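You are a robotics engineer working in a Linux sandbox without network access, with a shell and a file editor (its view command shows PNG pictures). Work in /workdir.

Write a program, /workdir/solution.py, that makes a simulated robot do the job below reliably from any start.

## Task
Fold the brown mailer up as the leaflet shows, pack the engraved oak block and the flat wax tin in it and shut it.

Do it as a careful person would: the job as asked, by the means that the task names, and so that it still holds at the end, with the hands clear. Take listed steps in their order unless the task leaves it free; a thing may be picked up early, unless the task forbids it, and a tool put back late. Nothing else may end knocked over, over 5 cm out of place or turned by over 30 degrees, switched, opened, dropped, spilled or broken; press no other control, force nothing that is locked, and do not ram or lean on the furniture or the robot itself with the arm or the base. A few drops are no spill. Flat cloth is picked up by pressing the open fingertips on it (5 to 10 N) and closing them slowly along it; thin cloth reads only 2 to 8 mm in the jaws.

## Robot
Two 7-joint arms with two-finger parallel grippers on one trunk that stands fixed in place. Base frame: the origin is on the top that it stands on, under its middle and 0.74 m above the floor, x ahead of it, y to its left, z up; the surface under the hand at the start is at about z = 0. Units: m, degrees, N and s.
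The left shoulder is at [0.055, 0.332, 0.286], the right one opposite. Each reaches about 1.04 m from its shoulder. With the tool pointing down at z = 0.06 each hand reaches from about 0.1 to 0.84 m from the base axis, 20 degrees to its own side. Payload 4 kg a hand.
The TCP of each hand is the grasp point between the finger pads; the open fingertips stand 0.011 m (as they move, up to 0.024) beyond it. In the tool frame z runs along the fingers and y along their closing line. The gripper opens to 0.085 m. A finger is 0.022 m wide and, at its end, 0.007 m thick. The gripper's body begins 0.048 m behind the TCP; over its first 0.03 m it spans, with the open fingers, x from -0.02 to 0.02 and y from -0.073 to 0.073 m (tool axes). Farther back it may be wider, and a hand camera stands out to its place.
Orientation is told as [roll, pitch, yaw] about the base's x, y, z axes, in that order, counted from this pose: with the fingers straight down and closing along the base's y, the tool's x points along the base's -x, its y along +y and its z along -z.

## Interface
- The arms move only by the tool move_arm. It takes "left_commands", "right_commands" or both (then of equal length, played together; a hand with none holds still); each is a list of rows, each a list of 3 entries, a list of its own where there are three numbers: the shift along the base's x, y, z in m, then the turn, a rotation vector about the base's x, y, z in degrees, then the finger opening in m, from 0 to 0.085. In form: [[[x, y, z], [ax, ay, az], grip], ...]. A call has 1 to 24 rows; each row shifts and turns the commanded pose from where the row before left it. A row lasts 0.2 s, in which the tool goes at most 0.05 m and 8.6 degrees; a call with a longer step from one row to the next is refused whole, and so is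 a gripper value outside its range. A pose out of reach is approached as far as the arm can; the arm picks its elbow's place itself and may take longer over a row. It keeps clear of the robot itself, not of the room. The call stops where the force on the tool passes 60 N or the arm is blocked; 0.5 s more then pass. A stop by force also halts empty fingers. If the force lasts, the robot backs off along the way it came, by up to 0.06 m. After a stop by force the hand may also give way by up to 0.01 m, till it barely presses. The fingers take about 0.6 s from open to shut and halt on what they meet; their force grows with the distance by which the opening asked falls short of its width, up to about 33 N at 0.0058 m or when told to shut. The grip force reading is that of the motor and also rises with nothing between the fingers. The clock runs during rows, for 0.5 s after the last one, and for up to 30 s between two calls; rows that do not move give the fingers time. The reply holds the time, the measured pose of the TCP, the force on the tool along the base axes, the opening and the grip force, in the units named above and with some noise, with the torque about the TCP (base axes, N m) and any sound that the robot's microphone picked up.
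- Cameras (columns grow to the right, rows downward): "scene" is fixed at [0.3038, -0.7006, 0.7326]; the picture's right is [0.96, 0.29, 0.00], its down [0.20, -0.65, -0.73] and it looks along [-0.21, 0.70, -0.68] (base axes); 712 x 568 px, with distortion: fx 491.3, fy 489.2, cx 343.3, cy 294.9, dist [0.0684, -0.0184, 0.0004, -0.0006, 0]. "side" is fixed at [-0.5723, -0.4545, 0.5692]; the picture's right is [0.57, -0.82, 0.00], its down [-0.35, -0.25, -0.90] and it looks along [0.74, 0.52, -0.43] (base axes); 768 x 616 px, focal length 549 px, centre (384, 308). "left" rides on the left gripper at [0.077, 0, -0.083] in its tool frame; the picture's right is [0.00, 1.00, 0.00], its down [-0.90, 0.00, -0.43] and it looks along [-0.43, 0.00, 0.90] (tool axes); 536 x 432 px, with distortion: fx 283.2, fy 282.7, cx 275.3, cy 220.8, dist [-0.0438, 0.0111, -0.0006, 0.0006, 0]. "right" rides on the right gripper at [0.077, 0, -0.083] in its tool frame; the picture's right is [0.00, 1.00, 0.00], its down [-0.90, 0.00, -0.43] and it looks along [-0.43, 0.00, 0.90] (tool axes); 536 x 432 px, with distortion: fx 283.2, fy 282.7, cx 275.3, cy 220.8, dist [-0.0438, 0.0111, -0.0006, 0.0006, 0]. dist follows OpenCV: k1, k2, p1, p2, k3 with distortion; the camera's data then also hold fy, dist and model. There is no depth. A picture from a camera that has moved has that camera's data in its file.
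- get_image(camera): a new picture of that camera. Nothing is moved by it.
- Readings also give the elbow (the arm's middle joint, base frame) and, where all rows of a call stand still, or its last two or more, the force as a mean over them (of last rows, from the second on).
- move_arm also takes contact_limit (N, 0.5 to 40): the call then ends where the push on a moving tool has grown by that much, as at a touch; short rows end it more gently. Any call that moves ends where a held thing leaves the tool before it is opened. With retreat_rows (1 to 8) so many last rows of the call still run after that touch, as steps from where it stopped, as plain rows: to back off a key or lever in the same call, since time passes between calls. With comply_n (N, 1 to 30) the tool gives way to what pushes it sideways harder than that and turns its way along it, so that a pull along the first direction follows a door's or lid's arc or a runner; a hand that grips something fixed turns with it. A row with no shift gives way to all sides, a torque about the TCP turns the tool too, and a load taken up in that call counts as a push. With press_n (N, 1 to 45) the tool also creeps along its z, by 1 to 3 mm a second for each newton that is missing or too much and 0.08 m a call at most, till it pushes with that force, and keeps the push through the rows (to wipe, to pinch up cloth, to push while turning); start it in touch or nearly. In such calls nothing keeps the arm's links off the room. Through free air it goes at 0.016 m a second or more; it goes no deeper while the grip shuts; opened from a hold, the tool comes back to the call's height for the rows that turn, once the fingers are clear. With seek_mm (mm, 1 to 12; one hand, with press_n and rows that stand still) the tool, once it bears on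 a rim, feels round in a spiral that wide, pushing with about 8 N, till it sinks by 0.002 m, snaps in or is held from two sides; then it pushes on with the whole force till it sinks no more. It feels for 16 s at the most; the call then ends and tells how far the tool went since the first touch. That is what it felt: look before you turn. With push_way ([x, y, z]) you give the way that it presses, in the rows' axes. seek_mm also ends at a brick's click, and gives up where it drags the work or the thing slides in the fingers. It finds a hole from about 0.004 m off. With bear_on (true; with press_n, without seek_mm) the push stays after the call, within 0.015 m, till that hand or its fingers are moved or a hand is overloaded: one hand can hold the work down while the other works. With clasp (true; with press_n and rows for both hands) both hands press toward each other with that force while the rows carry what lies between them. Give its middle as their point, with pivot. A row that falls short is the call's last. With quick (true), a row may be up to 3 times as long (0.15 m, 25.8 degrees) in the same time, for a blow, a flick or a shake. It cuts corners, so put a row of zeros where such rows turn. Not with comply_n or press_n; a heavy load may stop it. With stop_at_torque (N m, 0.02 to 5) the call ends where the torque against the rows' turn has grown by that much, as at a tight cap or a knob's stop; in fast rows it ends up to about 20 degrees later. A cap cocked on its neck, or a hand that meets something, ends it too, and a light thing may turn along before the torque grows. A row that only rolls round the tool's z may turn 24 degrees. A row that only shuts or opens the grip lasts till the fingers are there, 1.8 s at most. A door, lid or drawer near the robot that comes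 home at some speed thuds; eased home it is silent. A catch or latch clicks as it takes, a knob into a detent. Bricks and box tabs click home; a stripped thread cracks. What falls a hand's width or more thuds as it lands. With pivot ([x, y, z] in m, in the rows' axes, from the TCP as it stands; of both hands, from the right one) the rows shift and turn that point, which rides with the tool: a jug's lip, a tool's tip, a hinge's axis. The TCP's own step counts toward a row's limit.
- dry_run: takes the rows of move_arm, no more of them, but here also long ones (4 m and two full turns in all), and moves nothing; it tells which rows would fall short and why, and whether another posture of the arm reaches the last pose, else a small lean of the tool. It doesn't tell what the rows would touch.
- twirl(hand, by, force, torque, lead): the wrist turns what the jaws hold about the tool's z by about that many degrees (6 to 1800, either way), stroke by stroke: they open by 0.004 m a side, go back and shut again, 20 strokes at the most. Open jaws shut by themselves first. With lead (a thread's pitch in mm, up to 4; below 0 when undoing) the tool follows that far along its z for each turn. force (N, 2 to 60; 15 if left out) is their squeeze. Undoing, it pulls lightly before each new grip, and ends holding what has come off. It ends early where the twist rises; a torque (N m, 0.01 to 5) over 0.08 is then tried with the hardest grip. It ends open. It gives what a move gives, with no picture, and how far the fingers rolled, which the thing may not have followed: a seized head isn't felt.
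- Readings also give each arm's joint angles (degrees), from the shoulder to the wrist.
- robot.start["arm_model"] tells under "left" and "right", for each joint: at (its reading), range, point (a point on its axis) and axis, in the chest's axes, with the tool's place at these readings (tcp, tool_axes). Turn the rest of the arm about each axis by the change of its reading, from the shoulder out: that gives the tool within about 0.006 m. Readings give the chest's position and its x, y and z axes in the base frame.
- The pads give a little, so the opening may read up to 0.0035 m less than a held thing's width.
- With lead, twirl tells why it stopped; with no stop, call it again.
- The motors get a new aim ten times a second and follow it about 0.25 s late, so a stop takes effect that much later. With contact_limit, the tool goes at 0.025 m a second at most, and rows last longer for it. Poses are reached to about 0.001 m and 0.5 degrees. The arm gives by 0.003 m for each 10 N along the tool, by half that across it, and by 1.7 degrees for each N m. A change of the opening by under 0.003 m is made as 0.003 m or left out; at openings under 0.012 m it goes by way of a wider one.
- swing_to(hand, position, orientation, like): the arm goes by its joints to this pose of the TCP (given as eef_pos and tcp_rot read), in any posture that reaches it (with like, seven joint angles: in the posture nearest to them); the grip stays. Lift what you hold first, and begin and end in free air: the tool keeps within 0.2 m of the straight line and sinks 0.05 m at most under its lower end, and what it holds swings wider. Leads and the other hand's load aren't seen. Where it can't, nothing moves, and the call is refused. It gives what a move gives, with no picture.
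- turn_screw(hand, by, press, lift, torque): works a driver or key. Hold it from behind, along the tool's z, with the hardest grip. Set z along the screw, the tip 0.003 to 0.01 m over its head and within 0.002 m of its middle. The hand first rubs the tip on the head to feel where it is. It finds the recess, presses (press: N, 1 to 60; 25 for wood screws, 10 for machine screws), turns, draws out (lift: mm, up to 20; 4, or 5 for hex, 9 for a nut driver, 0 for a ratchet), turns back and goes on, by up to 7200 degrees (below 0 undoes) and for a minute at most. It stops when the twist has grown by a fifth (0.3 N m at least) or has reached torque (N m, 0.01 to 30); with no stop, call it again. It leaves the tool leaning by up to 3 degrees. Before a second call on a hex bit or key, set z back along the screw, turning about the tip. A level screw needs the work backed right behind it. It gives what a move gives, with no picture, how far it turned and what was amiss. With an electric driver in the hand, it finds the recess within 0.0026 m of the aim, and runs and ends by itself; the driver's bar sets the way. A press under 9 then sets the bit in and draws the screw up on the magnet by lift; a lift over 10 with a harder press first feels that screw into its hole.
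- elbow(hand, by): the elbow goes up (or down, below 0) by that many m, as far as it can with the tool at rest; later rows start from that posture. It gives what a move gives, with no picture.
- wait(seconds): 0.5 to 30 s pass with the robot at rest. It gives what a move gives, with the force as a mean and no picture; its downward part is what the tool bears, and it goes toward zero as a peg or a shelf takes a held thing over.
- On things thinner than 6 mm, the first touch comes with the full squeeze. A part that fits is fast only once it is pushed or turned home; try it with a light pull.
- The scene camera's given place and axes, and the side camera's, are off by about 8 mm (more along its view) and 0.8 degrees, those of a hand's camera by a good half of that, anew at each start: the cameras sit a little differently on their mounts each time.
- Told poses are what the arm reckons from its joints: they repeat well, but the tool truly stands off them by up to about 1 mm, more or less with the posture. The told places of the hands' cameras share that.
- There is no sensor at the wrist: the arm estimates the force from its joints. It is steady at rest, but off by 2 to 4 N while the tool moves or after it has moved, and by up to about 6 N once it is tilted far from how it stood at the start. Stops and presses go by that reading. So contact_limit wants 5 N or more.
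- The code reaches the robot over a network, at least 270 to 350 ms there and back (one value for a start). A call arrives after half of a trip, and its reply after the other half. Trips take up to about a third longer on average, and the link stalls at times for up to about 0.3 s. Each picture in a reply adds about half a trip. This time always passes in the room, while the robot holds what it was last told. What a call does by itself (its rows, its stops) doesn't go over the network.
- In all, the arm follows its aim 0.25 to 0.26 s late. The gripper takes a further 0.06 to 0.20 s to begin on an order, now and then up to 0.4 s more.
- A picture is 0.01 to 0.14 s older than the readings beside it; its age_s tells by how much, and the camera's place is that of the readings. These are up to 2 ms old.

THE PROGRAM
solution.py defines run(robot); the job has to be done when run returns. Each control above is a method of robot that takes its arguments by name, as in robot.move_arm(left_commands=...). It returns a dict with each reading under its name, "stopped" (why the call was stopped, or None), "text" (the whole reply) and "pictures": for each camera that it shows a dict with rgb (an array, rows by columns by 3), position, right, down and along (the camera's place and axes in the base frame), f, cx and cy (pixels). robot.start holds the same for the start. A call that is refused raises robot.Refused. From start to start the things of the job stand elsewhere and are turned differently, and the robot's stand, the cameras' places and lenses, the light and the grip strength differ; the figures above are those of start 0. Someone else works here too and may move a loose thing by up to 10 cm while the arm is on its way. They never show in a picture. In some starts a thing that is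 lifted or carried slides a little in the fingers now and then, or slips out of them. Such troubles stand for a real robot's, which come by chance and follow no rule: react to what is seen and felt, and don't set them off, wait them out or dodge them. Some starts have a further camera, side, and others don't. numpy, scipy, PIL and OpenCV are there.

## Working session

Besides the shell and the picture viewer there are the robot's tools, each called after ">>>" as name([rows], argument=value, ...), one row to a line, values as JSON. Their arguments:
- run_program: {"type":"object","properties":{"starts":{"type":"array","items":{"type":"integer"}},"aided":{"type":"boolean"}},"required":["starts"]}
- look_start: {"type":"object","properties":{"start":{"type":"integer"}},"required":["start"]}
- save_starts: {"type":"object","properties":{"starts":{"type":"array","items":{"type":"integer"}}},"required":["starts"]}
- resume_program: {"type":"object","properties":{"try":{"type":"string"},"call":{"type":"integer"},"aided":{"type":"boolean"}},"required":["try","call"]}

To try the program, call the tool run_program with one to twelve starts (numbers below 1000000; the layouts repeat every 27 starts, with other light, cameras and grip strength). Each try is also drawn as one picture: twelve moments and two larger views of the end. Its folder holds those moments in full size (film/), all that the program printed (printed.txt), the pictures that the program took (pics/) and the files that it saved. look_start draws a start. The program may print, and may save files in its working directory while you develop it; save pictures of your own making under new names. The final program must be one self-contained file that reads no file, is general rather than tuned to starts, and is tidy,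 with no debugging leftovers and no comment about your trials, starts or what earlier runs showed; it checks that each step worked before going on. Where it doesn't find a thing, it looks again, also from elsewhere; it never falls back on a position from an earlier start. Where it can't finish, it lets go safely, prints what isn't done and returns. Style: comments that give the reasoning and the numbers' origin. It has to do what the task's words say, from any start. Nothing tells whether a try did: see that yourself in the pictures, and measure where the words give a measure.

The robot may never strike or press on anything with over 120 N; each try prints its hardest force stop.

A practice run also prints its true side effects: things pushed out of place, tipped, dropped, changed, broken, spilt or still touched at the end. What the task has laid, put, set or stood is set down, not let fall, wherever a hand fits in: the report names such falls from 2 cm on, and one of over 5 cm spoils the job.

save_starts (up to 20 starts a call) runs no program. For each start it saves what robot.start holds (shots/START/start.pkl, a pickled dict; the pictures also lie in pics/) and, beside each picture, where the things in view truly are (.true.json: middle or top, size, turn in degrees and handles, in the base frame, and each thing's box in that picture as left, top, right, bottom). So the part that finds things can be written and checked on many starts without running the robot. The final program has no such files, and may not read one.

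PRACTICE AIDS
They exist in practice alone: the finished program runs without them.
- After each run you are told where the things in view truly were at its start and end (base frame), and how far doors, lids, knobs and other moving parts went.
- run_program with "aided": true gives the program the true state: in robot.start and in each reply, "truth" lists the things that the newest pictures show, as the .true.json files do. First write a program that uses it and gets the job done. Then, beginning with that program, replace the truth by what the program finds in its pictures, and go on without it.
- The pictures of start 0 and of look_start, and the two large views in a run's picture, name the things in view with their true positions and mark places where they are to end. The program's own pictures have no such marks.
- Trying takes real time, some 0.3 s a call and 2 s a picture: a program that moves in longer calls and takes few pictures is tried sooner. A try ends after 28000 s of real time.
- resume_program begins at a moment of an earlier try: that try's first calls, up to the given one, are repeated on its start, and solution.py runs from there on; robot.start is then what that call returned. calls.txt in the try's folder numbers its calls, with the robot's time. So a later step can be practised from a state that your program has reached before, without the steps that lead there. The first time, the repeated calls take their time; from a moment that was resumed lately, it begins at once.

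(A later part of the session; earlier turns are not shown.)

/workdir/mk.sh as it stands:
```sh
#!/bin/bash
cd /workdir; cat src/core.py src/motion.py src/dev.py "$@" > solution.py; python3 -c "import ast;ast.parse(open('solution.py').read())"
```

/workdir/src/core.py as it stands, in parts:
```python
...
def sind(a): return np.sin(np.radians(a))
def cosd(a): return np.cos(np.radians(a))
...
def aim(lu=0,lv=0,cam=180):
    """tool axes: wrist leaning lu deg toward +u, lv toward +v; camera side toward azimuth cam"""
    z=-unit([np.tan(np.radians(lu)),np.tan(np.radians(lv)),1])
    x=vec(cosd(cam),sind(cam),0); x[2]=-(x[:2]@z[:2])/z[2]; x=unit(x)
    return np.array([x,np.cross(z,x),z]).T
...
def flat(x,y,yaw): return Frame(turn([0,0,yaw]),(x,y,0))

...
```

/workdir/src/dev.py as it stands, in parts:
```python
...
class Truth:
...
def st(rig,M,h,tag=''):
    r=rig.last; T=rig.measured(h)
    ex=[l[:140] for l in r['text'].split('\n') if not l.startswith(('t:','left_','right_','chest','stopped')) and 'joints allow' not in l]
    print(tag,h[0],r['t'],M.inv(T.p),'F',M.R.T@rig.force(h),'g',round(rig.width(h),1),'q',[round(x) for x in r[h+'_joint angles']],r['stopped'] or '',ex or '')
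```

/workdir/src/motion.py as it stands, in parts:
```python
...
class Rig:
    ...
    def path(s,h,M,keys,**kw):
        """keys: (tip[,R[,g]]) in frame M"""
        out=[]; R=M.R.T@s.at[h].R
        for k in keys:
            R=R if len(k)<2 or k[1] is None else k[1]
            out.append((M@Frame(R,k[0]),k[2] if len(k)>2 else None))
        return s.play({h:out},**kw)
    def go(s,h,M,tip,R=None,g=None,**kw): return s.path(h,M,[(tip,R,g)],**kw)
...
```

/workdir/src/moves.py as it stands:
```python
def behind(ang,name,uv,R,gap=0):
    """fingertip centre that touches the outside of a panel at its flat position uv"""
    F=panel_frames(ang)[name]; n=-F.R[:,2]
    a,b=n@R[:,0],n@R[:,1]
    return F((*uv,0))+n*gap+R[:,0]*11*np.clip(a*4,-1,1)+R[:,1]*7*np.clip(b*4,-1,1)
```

```bash
cd /workdir; cat > e2.py <<'E'
def run(robot):
    r=Rig(robot); T=Truth(r); M=flat(160,134.7,24); R=aim(0,0,180); h='left'
    r.go(h,M,(328,0,-.7),R,step=6); st(r,M,h)
    K=[((322-2.5,0,-.7),)]
    for a in (1,3,6,10,15,20,25,30,35,40,45,50,55):
        rad=np.interp(a,[0,20,40,55],[247,245,239,233]); K.append(((61.4+11+rad*cosd(a),0,-1.5+rad*sind(a)),))
    r.path(h,M,K[:1],step=4); st(r,M,h); T('push',h)
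    r.path(h,M,K[1:5],step=12); st(r,M,h); T('10',h)
    r.path(h,M,K[5:9],step=22); st(r,M,h); T('30',h)
    r.path(h,M,K[9:],step=22); st(r,M,h); T('55',h)
    K=[]
    for b,l,t,u,lean in((32,35,12,300,14),(42,33,6,275,24),(55,30,2,235,34),(70,22,2,180,40),(85,12,2,140,40),(98,5,2,118,40),(110,-3,2,115,38),(122,-15,2,115,36),(132,-25,2,115,34)):
        A=dict(back=b,lid=l,tuck=t); R=aim(lean,0,180); K.append((behind(A,'tuck' if u>248 else 'lid' if u>128 else 'back',(u,0),R),R))
    r.path(h,M,K[:3],step=25); st(r,M,h); T('',h)
    r.path(h,M,K[3:6],step=25); st(r,M,h); T('',h)
    r.path(h,M,K[6:],step=10); st(r,M,h); st(r,M,'right'); robot.wait(seconds=2); T('end','scene')
    r.path(h,M,[K[5][:1],((130,0,65),),((200,0,120),)],step=20); T('free','scene')
E
./mk.sh src/moves.py e2.py
```

```text
(no output)
```

>>> resume_program(try="018_start0", call=36, aided=true)

```text
start 0: the program ran to its end; ended at 98 s after 18 calls; force stops 0; side effects: sample mailer is still touched; picture: runs/019_start0/film.png
truly, at the start (base frame, m): brown mailer middle [0.201, 0.155, 0.002], turned -99.0 degrees; engraved oak block middle [0.17, 0.595, 0.01], turned 96.0 degrees; brown mailer inside top [0.205, 0.154, 0.003], turned -99.0 degrees; flat wax tin middle [0.037, -0.109, 0.01], turned -10.0 degrees; brown mailer right lid wing middle [0.37, 0.01, 0.002], turned to 0.0 degrees (shut 90.0, open 0.0); brown mailer lid middle [0.388, 0.126, 0.002], turned to -0.0 degrees (shut 90.0, open 0.0); brown mailer right back ear middle [0.274, 0.014, 0.002], turned to 0.0 degrees (shut 90.0, open 0.0); brown mailer back wall middle [0.296, 0.14, 0.002], turned to -0.0 degrees (shut 90.0, open 0.0); brown mailer tuck flap middle [0.476, 0.112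, 0.002], turned to -0.0 degrees (shut 90.0, open 0.0); brown mailer left lid wing middle [0.406, 0.241, 0.002], turned to 0.0 degrees (shut 90.0, open 0.0); brown mailer right outer wall middle [0.18, 0.019, 0.002], turned to 0.0 degrees (shut 90.0, open 0.0); brown mailer right wall top middle [0.175, -0.017, 0.002], turned to 0.0 degrees (shut 90.0, open 0.0); brown mailer left back ear middle [0.314, 0.266, 0.002], turned to 0.0 degrees (shut 90.0, open 0.0); brown mailer right inner wall middle [0.169, -0.053, 0.002], turned to 0.0 degrees (shut 90.0, open 0.0); mailer leaflet middle [0.431, -0.262, 0.133], turned -95.0 degrees; brown mailer left outer wall middle [0.223, 0.29, 0.002], turned to 0.0 degrees (shut 90.0, open 0.0)
truly, at the end (base frame, m): brown mailer middle [0.16, 0.136, 0.002], turned -66.0 degrees; engraved oak block middle [0.17, 0.595, 0.01], turned 96.0 degrees; brown mailer inside top [0.164, 0.137, 0.003], turned -66.0 degrees; flat wax tin middle [0.037, -0.109, 0.01], turned -10.0 degrees; brown mailer front wall middle [0.096, 0.107, 0.034], turned to 75.8 degrees (shut 90.0, open 0.0); brown mailer back wall middle [0.247, 0.174, 0.002], turned to -0.0 degrees (shut 90.0, open 0.0); brown mailer right front ear middle [0.148, -0.009, 0.033], turned to 0.0 degrees (shut 90.0, open 0.0); brown mailer lid middle [0.332, 0.212, 0.008], turned to 6.6 degrees (shut 90.0, open 0.0); brown mailer left front ear middle [0.045, 0.224, 0.033], turned to 0.0 degrees (shut 90.0, open 0.0); brown mailer tuck flap middle [0.414, 0.248, 0.019], turned to 0.5 degrees (shut 90.0, open 0.0); brown mailer right outer wall middle [0.216, 0.01, 0.002], turned to 0.0 degrees (shut 90.0, open 0.0); brown mailer left outer wall middle [0.105, 0.261, 0.002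], turned to 0.1 degrees (shut 90.0, open 0.0); brown mailer right wall top middle [0.231, -0.023, 0.002], turned to -0.0 degrees (shut 90.0, open 0.0); brown mailer right back ear middle [0.298, 0.057, 0.002], turned to 0.1 degrees (shut 90.0, open 0.0); brown mailer right lid wing middle [0.38, 0.105, 0.008], turned to 0.0 degrees (shut 90.0, open 0.0); brown mailer left lid wing middle [0.285, 0.319, 0.009], turned to 0.1 degrees (shut 90.0, open 0.0)
truly, parts that move: brown mailer right lid wing turns from 90 (shut) to 0 (open) degrees: 0 at the start, 0 to 0.1 on the way, 0 at the end; brown mailer lid turns from 90 (shut) to 0 (open) degrees: -0 at the start, -0 to 21.6 on the way, 6.6 at the end; brown mailer right back ear turns from 90 (shut) to 0 (open) degrees: 0 at the start, 0 to 0.1 on the way, 0.1 at the end; brown mailer back wall turns from 90 (shut) to 0 (open) degrees: -0 at the start, -0 to 12.4 on the way, -0 at the end; brown mailer tuck flap turns from 90 (shut) to 0 (open) degrees: -0 at the start, -0 to 6.2 on the way, 0.5 at the end; brown mailer left lid wing turns from 90 (shut) to 0 (open) degrees: 0 at the start, 0 to 0.1 on the way, 0.1 at the end; brown mailer right outer wall turns from 90 (shut) to 0 (open) degrees: 0 at the start, 0 to 0.1 on the way, 0 at the end; brown mailer right wall top turns from 90 (shut) to 0 (open) degrees: 0 at the start, 0 to 0 on the way, -0 at the end
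 l 74.1 [328.5   0.2   0. ] F [-0.3 -2.9  0.8] g 0.0 q [-13, 44, -32, 114, 41, 34, 109]  
 l 75.7 [320.4   0.3   0.1] F [ 0.9 -2.7  0.6] g 0.0 q [-13, 43, -32, 115, 42, 33, 108]  
TRUE push (array([160., 135.]), 24, 'z', 0.002, 'tilt', 0) front=76
 l 78.4 [316.4   0.6  42.6] F [ 5.  -0.7 -1. ] g 0.0 q [-16, 38, -37, 115, 37, 39, 111]  
TRUE 10 (array([160., 135.]), 24, 'z', 0.002, 'tilt', 0) back=5 front=76 lid=6 tuck=1
 l 80.7 [284.3   0.1 121.4] F [ 6.4 -1.2  0.9] g 0.0 q [-21, 28, -46, 114, 27, 48, 116]  
TRUE 30 (array([160., 135.]), 24, 'z', 0.002, 'tilt', 0) back=12 front=76 lid=22 tuck=6
 l 83.1 [206.1   0.1 189.2] F [ 1.5 -1.6 -0.7] g 0.0 q [-27, 13, -56, 117, 14, 56, 119]  
TRUE 55 (array([160. , 135.2]), 24, 'z', 0.002, 'tilt', 0) front=76 lid=7
 l 85.7 [119.7  -0.2 157.1] F [-1.  -1.6 -1.9] g 0.0 q [-26, 37, -55, 112, 4, 68, 126]  
TRUE  (array([160. , 135.2]), 24, 'z', 0.002, 'tilt', 0) front=76 lid=7
 l 88.6 [63.1 -0.2 50.9] F [-0.2 -1.  -1.1] g 0.0 q [-19, 52, -47, 122, 9, 48, 124]  
TRUE  (array([160. , 135.2]), 24, 'z', 0.002, 'tilt', 0) front=76 lid=7
 l 91.1 [35.8  0.5 36.5] F [-1.5 -2.7 -1. ] g 0.0 q [-13, 48, -46, 129, 11, 36, 118]  
 r 91.1 [-24.4   0.4   4.2] F [-2.1 -7.4 19.6] g 0.0 q [80, 41, -7, 108, 24, 30, 98]  
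TRUE end (array([160. , 135.8]), 24, 'z', 0.002, 'tilt', 0) front=76 lid=7
TRUE free (array([160. , 135.8]), 24, 'z', 0.002, 'tilt', 0) front=76 lid=7
```

```bash
cd /workdir; tail -3 runs/019_start0/calls.txt; cat > e2.py <<'E'
def run(robot):
    r=Rig(robot); T=Truth(r); M=flat(160,135.8,24); R=aim(0,0,180); h='left'
    r.path(h,M,[((328,0,80),R),((328,0,4),R)],step=30)
    K=[]
    for a in (5,10,15,20,25,30,35,40,45,50,55):
        rad=np.interp(a,[5,20,40,55],[246,244,239,234]); K.append(((61.4+11+rad*cosd(a),0,1.5+rad*sind(a)-17),))
    r.path(h,M,K[:6],step=22); st(r,M,h); T('30',h)
    r.path(h,M,K[6:],step=22); st(r,M,h); T('55',h)
    K=[]
    for b,l,t,u,lean in((32,35,12,295,14),(42,33,6,270,24),(55,30,2,230,34),(70,22,2,180,40),(85,12,2,140,40),(98,5,2,118,40),(110,-3,2,115,38),(122,-15,2,115,36),(132,-25,2,115,34)):
        A=dict(back=b,lid=l,tuck=t); R=aim(lean,0,180); K.append((behind(A,'tuck' if u>248 else 'lid' if u>128 else 'back',(u,0),R),R))
    r.path(h,M,K[:3],step=25); st(r,M,h); T('',h)
    r.path(h,M,K[3:6],step=25); st(r,M,h); T('',h)
    r.path(h,M,K[6:],step=10); st(r,M,h); st(r,M,'right'); robot.wait(seconds=2); T('end','scene')
    r.path(h,M,[K[5][:1],((130,0,65),),((200,0,120),)],step=20); T('free','scene')
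E
./mk.sh src/moves.py e2.py
```

```text
52 94.4 s get_image
53 97.8 s move_arm
54 98.1 s get_image
```

>>> resume_program(try="019_start0", call=53, aided=true)

```text
start 0: the program ran to its end; ended at 120 s after 14 calls; force stops 0; side effects: sample mailer is still touched; sample mailer flap is still touched; picture: runs/020_start0/film.png
truly, at the start (base frame, m): brown mailer middle [0.201, 0.155, 0.002], turned -99.0 degrees; engraved oak block middle [0.17, 0.595, 0.01], turned 96.0 degrees; brown mailer inside top [0.205, 0.154, 0.003], turned -99.0 degrees; flat wax tin middle [0.037, -0.109, 0.01], turned -10.0 degrees; brown mailer right lid wing middle [0.37, 0.01, 0.002], turned to 0.0 degrees (shut 90.0, open 0.0); brown mailer lid middle [0.388, 0.126, 0.002], turned to -0.0 degrees (shut 90.0, open 0.0); brown mailer right back ear middle [0.274, 0.014, 0.002], turned to 0.0 degrees (shut 90.0, open 0.0); brown mailer back wall middle [0.296, 0.14, 0.002], turned to -0.0 degrees (shut 90.0, open 0.0); brown mailer tuck flap middle [0.476, 0.112, 0.002], turned to -0.0 degrees (shut 90.0, open 0.0); brown mailer left lid wing middle [0.406, 0.241, 0.002], turned to 0.0 degrees (shut 90.0, open 0.0); brown mailer right outer wall middle [0.18, 0.019, 0.002], turned to 0.0 degrees (shut 90.0, open 0.0); brown mailer right wall top middle [0.175, -0.017, 0.002], turned to 0.0 degrees (shut 90.0, open 0.0); brown mailer left back ear middle [0.314, 0.266, 0.002], turned to 0.0 degrees (shut 90.0, open 0.0); brown mailer right inner wall middle [0.169, -0.053, 0.002], turned to 0.0 degrees (shut 90.0, open 0.0); mailer leaflet middle [0.431, -0.262, 0.133], turned -95.0 degrees; brown mailer left outer wall middle [0.223,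 0.29, 0.002], turned to 0.0 degrees (shut 90.0, open 0.0)
truly, at the end (base frame, m): brown mailer middle [0.16, 0.136, 0.002], turned -66.0 degrees; engraved oak block middle [0.17, 0.595, 0.01], turned 96.0 degrees; brown mailer inside top [0.164, 0.138, 0.003], turned -66.0 degrees; flat wax tin middle [0.037, -0.109, 0.01], turned -10.0 degrees; brown mailer front wall middle [0.096, 0.108, 0.034], turned to 75.7 degrees (shut 90.0, open 0.0); brown mailer tuck flap middle [0.159, 0.136, 0.098], turned to -39.1 degrees (shut 90.0, open 0.0); brown mailer lid middle [0.222, 0.164, 0.049], turned to 136.5 degrees (shut 90.0, open 0.0); brown mailer back wall middle [0.245, 0.174, 0.014], turned to 21.3 degrees (shut 90.0, open 0.0); brown mailer right front ear middle [0.148, -0.009, 0.033], turned to 0.0 degrees (shut 90.0, open 0.0); brown mailer left front ear middle [0.045, 0.224, 0.033], turned to 0.0 degrees (shut 90.0, open 0.0); brown mailer right outer wall middle [0.215, 0.011, 0.002], turned to 0.0 degrees (shut 90.0, open 0.0); brown mailer left outer wall middle [0.104, 0.261, 0.002], turned to 0.1 degrees (shut 90.0, open 0.0); brown mailer right lid wing middle [0.271, 0.058, 0.054], turned to -12.4 degrees (shut 90.0, open 0.0); brown mailer left lid wing middle [0.177, 0.271, 0.054], turned to -12.4 degrees (shut 90.0, open 0.0); brown mailer right back ear middle [0.295, 0.056, 0.013], turned to 0.1 degrees (shut 90.0, open 0.0); brown mailer left back ear middle [0.192, 0.29, 0.013], turned to 0.1 degrees (shut 90.0, open 0.0)
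truly, parts that move: brown mailer right lid wing turns from 90 (shut) to 0 (open) degrees: 0 at the start, -28.6 to 0.1 on the way, -12.4 at the end; brown mailer lid turns from 90 (shut) to 0 (open) degrees: -0 at the start, -0 to 146.8 on the way, 136.5 at the end; brown mailer right back ear turns from 90 (shut) to 0 (open) degrees: 0 at the start, 0 to 0.1 on the way, 0.1 at the end; brown mailer back wall turns from 90 (shut) to 0 (open) degrees: -0 at the start, -0 to 40.6 on the way, 21.3 at the end; brown mailer tuck flap turns from 90 (shut) to 0 (open) degrees: -0 at the start, -84.6 to 6.2 on the way, -39.1 at the end; brown mailer left lid wing turns from 90 (shut) to 0 (open) degrees: 0 at the start, -28.6 to 0.1 on the way, -12.4 at the end; brown mailer right outer wall turns from 90 (shut) to 0 (open) degrees: 0 at the start, 0 to 0.1 on the way, 0 at the end; brown mailer right wall top turns from 90 (shut) to 0 (open) degrees: 0 at the start, 0 to 0 on the way, -0 at the end
 l 102.3 [281.8  -0.5 105.9] F [ 1.1 -2.5  1.2] g 0.0 q [-18, 28, -41, 116, 26, 45, 118]  
TRUE 30 (array([160. , 135.8]), 24, 'z', 0.002, 'tilt', 0) back=9 front=76 lid=28 tuck=4
 l 104.8 [206.8   0.4 176. ] F [ 1.8 -2.2 -0.3] g 0.0 q [-22, 14, -50, 118, 13, 53, 121]  
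TRUE 55 (array([160. , 135.8]), 24, 'z', 0.002, 'tilt', 0) back=20 front=76 lid=46 tuck=5
 l 107.5 [119.8  -0.1 151.1] F [-0.2 -1.6 -1.1] g 0.0 q [-24, 36, -50, 112, 2, 67, 129]  
TRUE  (array([160. , 135.8]), 24, 'z', 0.002, 'tilt', 0) back=17 front=76 lid=79 tuck=3
 l 110.4 [68.6 -0.3 56.2] F [ 7.6  0.7 15.6] g 0.0 q [-18, 50, -44, 121, 6, 50, 128]  
TRUE  (array([160. , 135.8]), 24, 'z', 0.002, 'tilt', 0) back=1 front=76 lid=138 tuck=-23 wingL=-4 wingR=-4
 l 112.9 [34.4 -0.1 47.1] F [-0.9 -2.5 35.4] g 0.0 q [-13, 46, -44, 129, 6, 38, 123]  
 r 112.9 [-24.6  -0.1   4.3] F [-1.4 -7.1 18.7] g 0.0 q [81, 41, -7, 108, 24, 29, 97]  
TRUE end (array([160. , 135.8]), 24, 'z', 0.002, 'tilt', 0) back=39 front=76 lid=147 tuck=-85 wingL=-29 wingR=-29
TRUE free (array([160., 136.]), 24, 'z', 0.002, 'tilt', 0) back=21 front=76 lid=136 tuck=-39 wingL=-12 wingR=-12
```

```bash
cd /workdir; cat > e2.py <<'E'
def run(robot):
    r=Rig(robot); T=Truth(r); M=flat(160,134.7,24); R=aim(0,0,180); h='left'
    r.go(h,M,(328,0,-.7),R,step=6)
    K=[((248+11+63*cosd(a)+1.5*sind(a)-np.interp(a,[0,10,50],[4,6,6]),0,1.5+63*sind(a)-np.interp(a,[0,25,50],[2.2,3,4])),) for a in range(0,51,5)]
    r.path(h,M,K[:3],step=7); st(r,M,h); T('10',h)
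    r.path(h,M,K[3:],step=7); st(r,M,h); robot.wait(seconds=1); T('50',h)
    r.path(h,M,[((335,0,50),),((335,0,1),)],step=15); T('free',h)
    K=[]
    for a,rad,ov in ((4,244,16),(10,244,18),(20,244,20),(30,243,20),(40,242,20),(50,240,20),(60,238,20),(70,235,20),(80,233,20),(90,231,20),(97,230,20)):
        K.append(((61.4+11+rad*cosd(a),0,1.5+rad*sind(a)-ov),))
    r.path(h,M,K[:4],step=22); st(r,M,h); T('30',h)
    r.path(h,M,K[4:7],step=22); st(r,M,h); T('60',h)
    r.path(h,M,K[7:],step=22); st(r,M,h); robot.wait(seconds=2); T('97',h)
    r.path(h,M,[((130,0,225),),((200,0,215),),((290,0,210),)],step=30); T('free','scene')
E
./mk.sh src/moves.py e2.py
```

```text
(no output)
```

>>> resume_program(try="018_start0", call=36, aided=true)

```text
start 0: the program ran to its end; ended at 99 s after 17 calls; force stops 0; side effects: sample mailer is still touched; picture: runs/021_start0/film.png
truly, at the start (base frame, m): brown mailer middle [0.201, 0.155, 0.002], turned -99.0 degrees; engraved oak block middle [0.17, 0.595, 0.01], turned 96.0 degrees; brown mailer inside top [0.205, 0.154, 0.003], turned -99.0 degrees; flat wax tin middle [0.037, -0.109, 0.01], turned -10.0 degrees; brown mailer right lid wing middle [0.37, 0.01, 0.002], turned to 0.0 degrees (shut 90.0, open 0.0); brown mailer lid middle [0.388, 0.126, 0.002], turned to -0.0 degrees (shut 90.0, open 0.0); brown mailer right back ear middle [0.274, 0.014, 0.002], turned to 0.0 degrees (shut 90.0, open 0.0); brown mailer back wall middle [0.296, 0.14, 0.002], turned to -0.0 degrees (shut 90.0, open 0.0); brown mailer tuck flap middle [0.476, 0.112, 0.002], turned to -0.0 degrees (shut 90.0, open 0.0); brown mailer left lid wing middle [0.406, 0.241, 0.002], turned to 0.0 degrees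 (shut 90.0, open 0.0); brown mailer right outer wall middle [0.18, 0.019, 0.002], turned to 0.0 degrees (shut 90.0, open 0.0); brown mailer right wall top middle [0.175, -0.017, 0.002], turned to 0.0 degrees (shut 90.0, open 0.0); brown mailer left back ear middle [0.314, 0.266, 0.002], turned to 0.0 degrees (shut 90.0, open 0.0); brown mailer right inner wall middle [0.169, -0.053, 0.002], turned to 0.0 degrees (shut 90.0, open 0.0); mailer leaflet middle [0.431, -0.262, 0.133], turned -95.0 degrees; brown mailer left outer wall middle [0.223, 0.29, 0.002], turned to 0.0 degrees (shut 90.0, open 0.0)
truly, at the end (base frame, m): brown mailer middle [0.148, 0.132, 0.002], turned -67.0 degrees; engraved oak block middle [0.17, 0.595, 0.01], turned 96.0 degrees; brown mailer inside top [0.151, 0.134, 0.003], turned -67.0 degrees; flat wax tin middle [0.037, -0.109, 0.01], turned -10.0 degrees; brown mailer front wall middle [0.083, 0.104, 0.034], turned to 75.1 degrees (shut 90.0, open 0.0); brown mailer back wall middle [0.235, 0.17, 0.002], turned to 0.1 degrees (shut 90.0, open 0.0); brown mailer left front ear middle [0.033, 0.221, 0.033], turned to 0.0 degrees (shut 90.0, open 0.0); brown mailer right front ear middle [0.134, -0.013, 0.033], turned to 0.0 degrees (shut 90.0, open 0.0); brown mailer left outer wall middle [0.093, 0.258, 0.002], turned to 0.3 degrees (shut 90.0, open 0.0); brown mailer right outer wall middle [0.202, 0.006, 0.002], turned to 0.6 degrees (shut 90.0, open 0.0); brown mailer left back ear middle [0.183, 0.286, 0.002], turned to 0.1 degrees (shut 90.0, open 0.0); brown mailer right back ear middle [0.284, 0.052, 0.002], turned to 0.1 degrees (shut 90.0, open 0.0); brown mailer left wall top middle [0.079, 0.292, 0.002], turned to -0.1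 degrees (shut 90.0, open 0.0); brown mailer right wall top middle [0.217, -0.027, 0.002], turned to -0.0 degrees (shut 90.0, open 0.0); brown mailer lid middle [0.321, 0.207, 0.002], turned to -0.2 degrees (shut 90.0, open 0.0); brown mailer left inner wall middle [0.064, 0.325, 0.002], turned to -0.1 degrees (shut 90.0, open 0.0)
truly, parts that move: brown mailer right lid wing turns from 90 (shut) to 0 (open) degrees: 0 at the start, 0 to 0.1 on the way, 0.1 at the end; brown mailer lid turns from 90 (shut) to 0 (open) degrees: -0 at the start, -0.2 to 9.7 on the way, -0.2 at the end; brown mailer right back ear turns from 90 (shut) to 0 (open) degrees: 0 at the start, 0 to 0.1 on the way, 0.1 at the end; brown mailer back wall turns from 90 (shut) to 0 (open) degrees: -0 at the start, -0 to 2.2 on the way, 0.1 at the end; brown mailer tuck flap turns from 90 (shut) to 0 (open) degrees: -0 at the start, -0 to 7.3 on the way, 0.7 at the end; brown mailer left lid wing turns from 90 (shut) to 0 (open) degrees: 0 at the start, 0 to 0.1 on the way, 0.1 at the end; brown mailer right outer wall turns from 90 (shut) to 0 (open) degrees: 0 at the start, 0 to 0.6 on the way, 0.6 at the end; brown mailer right wall top turns from 90 (shut) to 0 (open) degrees: 0 at the start, 0 to 0 on the way, -0 at the end
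 l 75.9 [320.    0.9  11. ] F [ 5.7 -0.6 -0.4] g 0.0 q [-13, 42, -33, 116, 41, 34, 108]  
TRUE 10 (array([160., 135.]), 24, 'z', 0.002, 'tilt', 0) back=1 front=76 lid=2
 l 79.0 [301.3   0.2  48. ] F [11.1 -1.   2.2] g 0.0 q [-15, 36, -37, 117, 37, 37, 109]  
TRUE 50 (array([147.2, 131.8]), 23, 'z', 0.002, 'tilt', 0) back=2 front=75 lid=10 tuck=7
TRUE free (array([147.2, 131.8]), 23, 'z', 0.002, 'tilt', 0) front=75
 l 86.9 [283.    0.5 103.5] F [-0.2 -1.7 -1.1] g 0.0 q [-20, 30, -45, 116, 29, 46, 114]  
TRUE 30 (array([147.6, 132. ]), 23, 'z', 0.002, 'tilt', 0) front=75
 l 89.5 [191.5   0.7 187.4] F [ 0.3 -1.7 -0.7] g 0.0 q [-27, 12, -57, 119, 13, 55, 119]  
TRUE 60 (array([147.8, 132. ]), 23, 'z', 0.002, 'tilt', 0) front=75
 l 92.3 [ 79.    0.8 212. ] F [ 0.8  0.2 -1.5] g 0.0 q [-27, -8, -61, 124, -8, 60, 126]  ['left hand out of reach, approached as far as the arm can: row 6 (row 6: the arm would meet the other arm; short by 0.006 m and 0.0 degrees)']
TRUE 97 (array([147.8, 132. ]), 23, 'z', 0.002, 'tilt', 0) front=75
TRUE free (array([147.8, 132. ]), 23, 'z', 0.002, 'tilt', 0) front=75
```

```bash
cd /workdir; ls; ls src runs | head -80; cat mk.sh; cat src/core.py
```

```text
chain.py
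e1.py
e2.py
e3.py
geo.py
lib0.py
lib1.py
mast.py
mk.sh
model.py
mont.py
pics
rect.py
runs
shots
solution.py
src
start0
summ.py
t1.py
top.py
v
runs:
003_start0
004_start18
005_start18
006_start18
007_start18
008_start18
009_start18
010_start18
011_start18
012_start18
013_start22
014_start22
015_start0
016_start0
017_start0
017_start18
017_start26
017_start27
018_start0
019_start0
020_start0
021_start0

src:
core.py
dev.py
motion.py
moves.py
#!/bin/bash
cd /workdir; cat src/core.py src/motion.py src/dev.py "$@" > solution.py; python3 -c "import ast;ast.parse(open('solution.py').read())"
import numpy as np, cv2, time
from scipy.spatial.transform import Rotation

def sind(a): return np.sin(np.radians(a))
def cosd(a): return np.cos(np.radians(a))
def vec(*a): return np.array(a,float)
def unit(v):
    v=np.asarray(v,float); return v/np.linalg.norm(v)
def turn(v): return Rotation.from_rotvec(np.asarray(v,float),degrees=True).as_matrix()
def turn_of(R): return Rotation.from_matrix(R).as_rotvec(degrees=True)
def wrap(a): return (a+180)%360-180
DOWN=np.diag([-1.,1.,-1.])
def aim(lu=0,lv=0,cam=180):
    """tool axes: wrist leaning lu deg toward +u, lv toward +v; camera side toward azimuth cam"""
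    z=-unit([np.tan(np.radians(lu)),np.tan(np.radians(lv)),1])
    x=vec(cosd(cam),sind(cam),0); x[2]=-(x[:2]@z[:2])/z[2]; x=unit(x)
    return np.array([x,np.cross(z,x),z]).T
def axes(z,x):
    z=unit(z); x=unit(np.asarray(x,float)-z*np.dot(x,z)); return np.array([x,np.cross(z,x),z]).T
def tip_len(g):
    # four-bar finger: 57.5 mm link
    return 24-57.5*(1-np.sqrt(1-((g/2-5.6)/57.5)**2))
class Frame:
    def __init__(s,R=None,p=(0,0,0)):
        s.R=np.eye(3) if R is None else R; s.p=np.asarray(p,float)
    def __call__(s,q): return np.asarray(q,float)@s.R.T+s.p
    def inv(s,q): return (np.asarray(q,float)-s.p)@s.R
    def __matmul__(s,o): return Frame(s.R@o.R,s(o.p))
    def inverse(s): return Frame(s.R.T,-s.p@s.R)
    @property
    def yaw(s): return np.degrees(np.arctan2(s.R[1,0],s.R[0,0]))
def flat(x,y,yaw): return Frame(turn([0,0,yaw]),(x,y,0))

def _panels():
    P={'base':(None,None,None,[(-61.4,-103.2),(61.4,-103.2),(61.4,103.2),(-61.4,103.2)]),
       'front':('base',(-61.4,0),(-1,0),[(-61.4,-100),(-61.4,100),(-128.5,100),(-128.5,11),(-121,8),(-117.5,0),(-121,-8),(-128.5,-11),(-128.5,-100)]),
       'back':('base',(61.4,0),(1,0),[(61.4,-100),(128.5,-100),(128.5,100),(61.4,100)]),
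       'lid':('back',(128.5,0),(1,0),[(128.5,-92),(248,-92),(248,92),(128.5,92)]),
       'tuck':('lid',(248,0),(1,0),[(248,-88),(291,-88),(305,-82),(311,-68),(311,68),(305,82),(291,88),(248,88)])}
    for s,n in((1,'L'),(-1,'R')):
        m=lambda pts:[(u,s*v) for u,v in pts][::s]
        P['fear'+n]=('front',(0,s*100),(0,s),m([(-65,100),(-65,158.5),(-111,158.5),(-126,132),(-127,100)]))
        P['bear'+n]=('back',(0,s*100),(0,s),m([(65,100),(127,100),(126,132),(111,158.5),(65,158.5)]))
        P['outer'+n]=('base',(0,s*103.2),(0,s),m([(-63,103.2),(63,103.2),(63,170.2),(-63,170.2)]))
        P['top'+n]=('outer'+n,(0,s*170.2),(0,s),m([(-60,170.2),(60,170.2),(60,177),(-60,177)]))
        P['inner'+n]=('top'+n,(0,s*177),(0,s),m([(-59,177),(59,177),(56,243.5),(-56,243.5)]))
        P['wing'+n]=('lid',(0,s*92),(0,s),m([(131,92),(243,92),(223,151),(185,151),(165,143),(145,122),(131,95)]))
    return P
PANELS=_panels()
def panel_frames(ang):
    F={}
    for n,(par,h,d,_) in PANELS.items():
        if par is None: F[n]=Frame(); continue
        R=turn(np.cross([*d,0],[0,0,1])*ang.get(n,0)); h=vec(*h,1.5)
        F[n]=F[par]@Frame(R,h-R@h)
    return F
```

```bash
cd /workdir; cat src/motion.py src/dev.py src/moves.py; cat e1.py; cat e2.py
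```

```text
TIP=24.
BASE={'left':vec(60,330,286),'right':vec(60,-330,286)}
SIDE={'left':1,'right':-1}
OTHER={'left':'right','right':'left'}
class Rig:
    def __init__(s,robot):
        s.robot=robot; s.last=robot.start; s.at={}; s.g={}
        for h in BASE: s.at[h]=s.measured(h); s.g[h]=min(85,s.last[h+'_grip_width']*1000)
    def measured(s,h):
        R=Rotation.from_euler('xyz',s.last[h+'_tcp_rot'],degrees=True).as_matrix()@DOWN
        return Frame(R,vec(*s.last[h+'_eef_pos'])*1000+R[:,2]*TIP)
    def width(s,h): return s.last[h+'_grip_width']*1000
    def force(s,h): return vec(*s.last[h+'_force'])
    def rows(s,h,keys,step,swing):
        out=[]; T=s.at[h]; g=s.g[h]
        for K,g1 in keys:
            g1=g if g1 is None else g1
            rv=turn_of(K.R@T.R.T); d=K.p-T.p
            n=int(max(1,np.ceil(np.linalg.norm(d)/step),np.ceil(np.linalg.norm(rv)/swing)))
            out+=[(Frame(turn(rv*i/n)@T.R,T.p+d*i/n),g+(g1-g)*i/n) for i in range(1,n+1)]
            T,g=K,g1
        return out
    def play(s,plan,step=40,swing=8,**kw):
        R={h:s.rows(h,k,step,swing) for h,k in plan.items()}; n=max(map(len,R.values()))
        for h in R: R[h]+=R[h][-1:]*(n-len(R[h]))
        for i in range(0,n,24):
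            cmd={}
            for h in R:
                T=s.at[h]; cmd[h+'_commands']=rows=[]
                for K,g in R[h][i:i+24]:
                    rows.append([list((K.p-K.R[:,2]*TIP-T.p+T.R[:,2]*TIP)/1000),list(turn_of(K.R@T.R.T)),float(np.clip(g,0,85))/1000]); T=K
                s.at[h],s.g[h]=T,g
            s.last=s.robot.move_arm(**cmd,**kw)
            if s.last['stopped']:
                for h in R: s.at[h]=s.measured(h)
                return False
        return True
    def path(s,h,M,keys,**kw):
        """keys: (tip[,R[,g]]) in frame M"""
        out=[]; R=M.R.T@s.at[h].R
        for k in keys:
            R=R if len(k)<2 or k[1] is None else k[1]
            out.append((M@Frame(R,k[0]),k[2] if len(k)>2 else None))
        return s.play({h:out},**kw)
    def go(s,h,M,tip,R=None,g=None,**kw): return s.path(h,M,[(tip,R,g)],**kw)
    def grip(s,h,g): return s.play({h:[(s.at[h],g)]})
    def posture(s,h,T):
        """lean toward x, y and camera bearing counted from the arm's outward direction"""
        z=-T.R[:,2]; W=T.p+334*z-BASE[h]; out=np.degrees(np.arctan2(W[1],W[0]))
        return vec(np.degrees(np.arctan2(z[0],z[2])),np.degrees(np.arctan2(z[1],z[2])),out+wrap(np.degrees(np.arctan2(T.R[1,0],T.R[0,0]))-out))
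    def transit_keys(s,h,T,g=None,high=290):
        A=s.at[h]; a,b=s.posture(h,A),s.posture(h,T)
        up=vec(*A.p[:2],max(high,A.p[2])); over=vec(*T.p[:2],max(high,T.p[2]))
        n=int(max(1,np.ceil(np.abs(b-a).max()/24)))
        keys=[(Frame(A.R,up),None)] if up[2]>A.p[2]+1 else []
        keys+=[(Frame(aim(*(a+(b-a)*i/n)),up+(over-up)*i/n),g) for i in range(1,n+1)]
        return keys+([(T,g)] if over[2]>T.p[2]+1 else [])
    def transit(s,h,M,tip,R,g=None,high=290,**kw):
        return s.play({h:s.transit_keys(h,M@Frame(R,tip),g,high)},step=45,swing=8.3,**kw)
    def press(s,h,M,tip,depth=10):
        """down to a touch, then `depth` mm further"""
        s.go(h,M,vec(*tip)-vec(0,0,8),contact_limit=7,step=5)
        z=s.at[h].p[2]
        s.go(h,M,(tip[0],tip[1],z-depth),step=5)
        return z
WORLD=Frame()
def _sync(s,h): s.at[h]=s.measured(h)
Rig.sync=_sync
np.set_printoptions(suppress=True,precision=1,linewidth=200)
SHORT={'front wall':'front','back wall':'back','lid':'lid','tuck flap':'tuck'}
for a,n in(('left','L'),('right','R')):
    for k,v in(('front ear','fear'),('back ear','bear'),('outer wall','outer'),('wall top','top'),('inner wall','inner'),('lid wing','wing')): SHORT[a+' '+k]=v+n
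class Truth:
    def __init__(s,rig): s.rig=rig; s.ang={}; s.things={}; s.M=None
    def take(s,lst,tag='',pr=True):
        th={x['name']:x for x in lst}; s.things.update(th); new={}
        for k,x in th.items():
            if 'now' in x and k[13:] in SHORT: new[SHORT[k[13:]]]=x['now']
        s.ang.update(new); m=th.get('brown mailer')
        if m:
            yaw=m['yaw']+90; c=vec(*m['centre'])*1000
            F=panel_frames(s.ang); A=[(0,0)];B=[c[:2]]
            for k,x in th.items():
                if 'pivot' in x and k[13:] in('left outer wall','right outer wall','back wall','front wall'):
                    A.append(PANELS[SHORT[k[13:]]][1]); B.append(vec(*x['pivot'][:2])*1000)
            A=np.array(A,float);B=np.array(B)
            s.M=flat(*(B-A@turn([0,0,yaw])[:2,:2].T).mean(0),yaw)
        if pr: print('TRUE',tag,(s.M.p[:2],round(s.M.yaw),'z',m['centre'][2],'tilt',m['tilt']) if m else None,' '.join(f'{k}={v:.0f}' for k,v in sorted(new.items()) if abs(v)>1))
        return s.M
    def __call__(s,tag='',cam='scene',pr=True): return s.take(s.rig.robot.get_image(camera=cam)['truth'],tag,pr)
def st(rig,M,h,tag=''):
    r=rig.last; T=rig.measured(h)
    ex=[l[:140] for l in r['text'].split('\n') if not l.startswith(('t:','left_','right_','chest','stopped')) and 'joints allow' not in l]
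    print(tag,h[0],r['t'],M.inv(T.p),'F',M.R.T@rig.force(h),'g',round(rig.width(h),1),'q',[round(x) for x in r[h+'_joint angles']],r['stopped'] or '',ex or '')
def behind(ang,name,uv,R,gap=0):
    """fingertip centre that touches the outside of a panel at its flat position uv"""
    F=panel_frames(ang)[name]; n=-F.R[:,2]
    a,b=n@R[:,0],n@R[:,1]
    return F((*uv,0))+n*gap+R[:,0]*11*np.clip(a*4,-1,1)+R[:,1]*7*np.clip(b*4,-1,1)
def run(robot):
    r=Rig(robot); T=Truth(r); M=T.take(robot.start['truth'],pr=False)
    v0=-20; R=aim(0,0,180)
    r.play({'right':r.transit_keys('right',M@Frame(R,(-150,v0,290)),0),'left':r.transit_keys('left',Frame(aim(0,0,90),(330,300,290)),0)})
    M=T('start','right',pr=False)
    r.transit('left',M,(5,v0,25),aim(28,12,90)); r.go('left',M,(5,v0,12))
    r.press('left',M,(5,v0,6),11)
    r.go('right',M,(-148,v0,12)); r.go('right',M,(-146,v0,-1.2),step=5)
    K=[((-132.5,v0,-1.2),)]
    for a in range(5,133,5):
        if a<=90:
            ins=np.interp(a,[0,20,50,70],[7,8,6,0]); z=1.5+67*sind(a)-np.interp(a,[0,25,50,70],[2.7,4,6,14])
            K.append(((-61.4-11-67*cosd(a)-1.5*sind(a)+ins,v0,z),))
        else: K.append((behind({'front':a+3},'front',(-61.4-52,v0),R),))
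    r.path('right',M,K[:7],step=7); st(r,M,'right'); T('30','right')
    r.path('right',M,K[7:11],step=7); st(r,M,'right'); T('50','right')
    r.path('right',M,K[11:15],step=7); st(r,M,'right'); T('70','right')
    r.path('right',M,K[15:],step=8); robot.wait(seconds=3); T('130','right')
    r.path('right',M,[((-100,v0,54),),((-100,v0,120),)])
    r.go('left',M,(15,v0,70)); r.transit('left',WORLD,(330,300,290),aim(0,0,90))
    M=T('free','right')
    r.transit('right',M,(-68,-55,95),aim(0,0,90),55,high=130)
    r.path('right',M,[((-66,-55,40),),((-61.4,-55,8),)]); r.grip('right',0); st(r,M,'right'); M=T('pinched','right')
    G=M.inverse()@r.at['right']; N=flat(160,135,24)
    r.play({'right':[(N@G,0)]},step=12,swing=4); st(r,N,'right'); M=T('moved','right')
    r.grip('right',50); r.go('right',M,(-61.4,-55,100)); r.grip('right',0)
    r.transit('right',M,(-25,0,15),aim(-8,0,180),high=120)
    r.press('right',M,(-25,0,6),10); st(r,M,'right'); M=T('held','right')
    r.transit('left',M,(332,0,15),aim(0,0,180)); st(r,M,'left'); T('','left')
def run(robot):
    r=Rig(robot); T=Truth(r); M=flat(160,134.7,24); R=aim(0,0,180); h='left'
    r.go(h,M,(328,0,-.7),R,step=6)
    K=[((248+11+63*cosd(a)+1.5*sind(a)-np.interp(a,[0,10,50],[4,6,6]),0,1.5+63*sind(a)-np.interp(a,[0,25,50],[2.2,3,4])),) for a in range(0,51,5)]
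    r.path(h,M,K[:3],step=7); st(r,M,h); T('10',h)
    r.path(h,M,K[3:],step=7); st(r,M,h); robot.wait(seconds=1); T('50',h)
    r.path(h,M,[((335,0,50),),((335,0,1),)],step=15); T('free',h)
    K=[]
    for a,rad,ov in ((4,244,16),(10,244,18),(20,244,20),(30,243,20),(40,242,20),(50,240,20),(60,238,20),(70,235,20),(80,233,20),(90,231,20),(97,230,20)):
        K.append(((61.4+11+rad*cosd(a),0,1.5+rad*sind(a)-ov),))
    r.path(h,M,K[:4],step=22); st(r,M,h); T('30',h)
    r.path(h,M,K[4:7],step=22); st(r,M,h); T('60',h)
    r.path(h,M,K[7:],step=22); st(r,M,h); robot.wait(seconds=2); T('97',h)
    r.path(h,M,[((130,0,225),),((200,0,215),),((290,0,210),)],step=30); T('free','scene')
```

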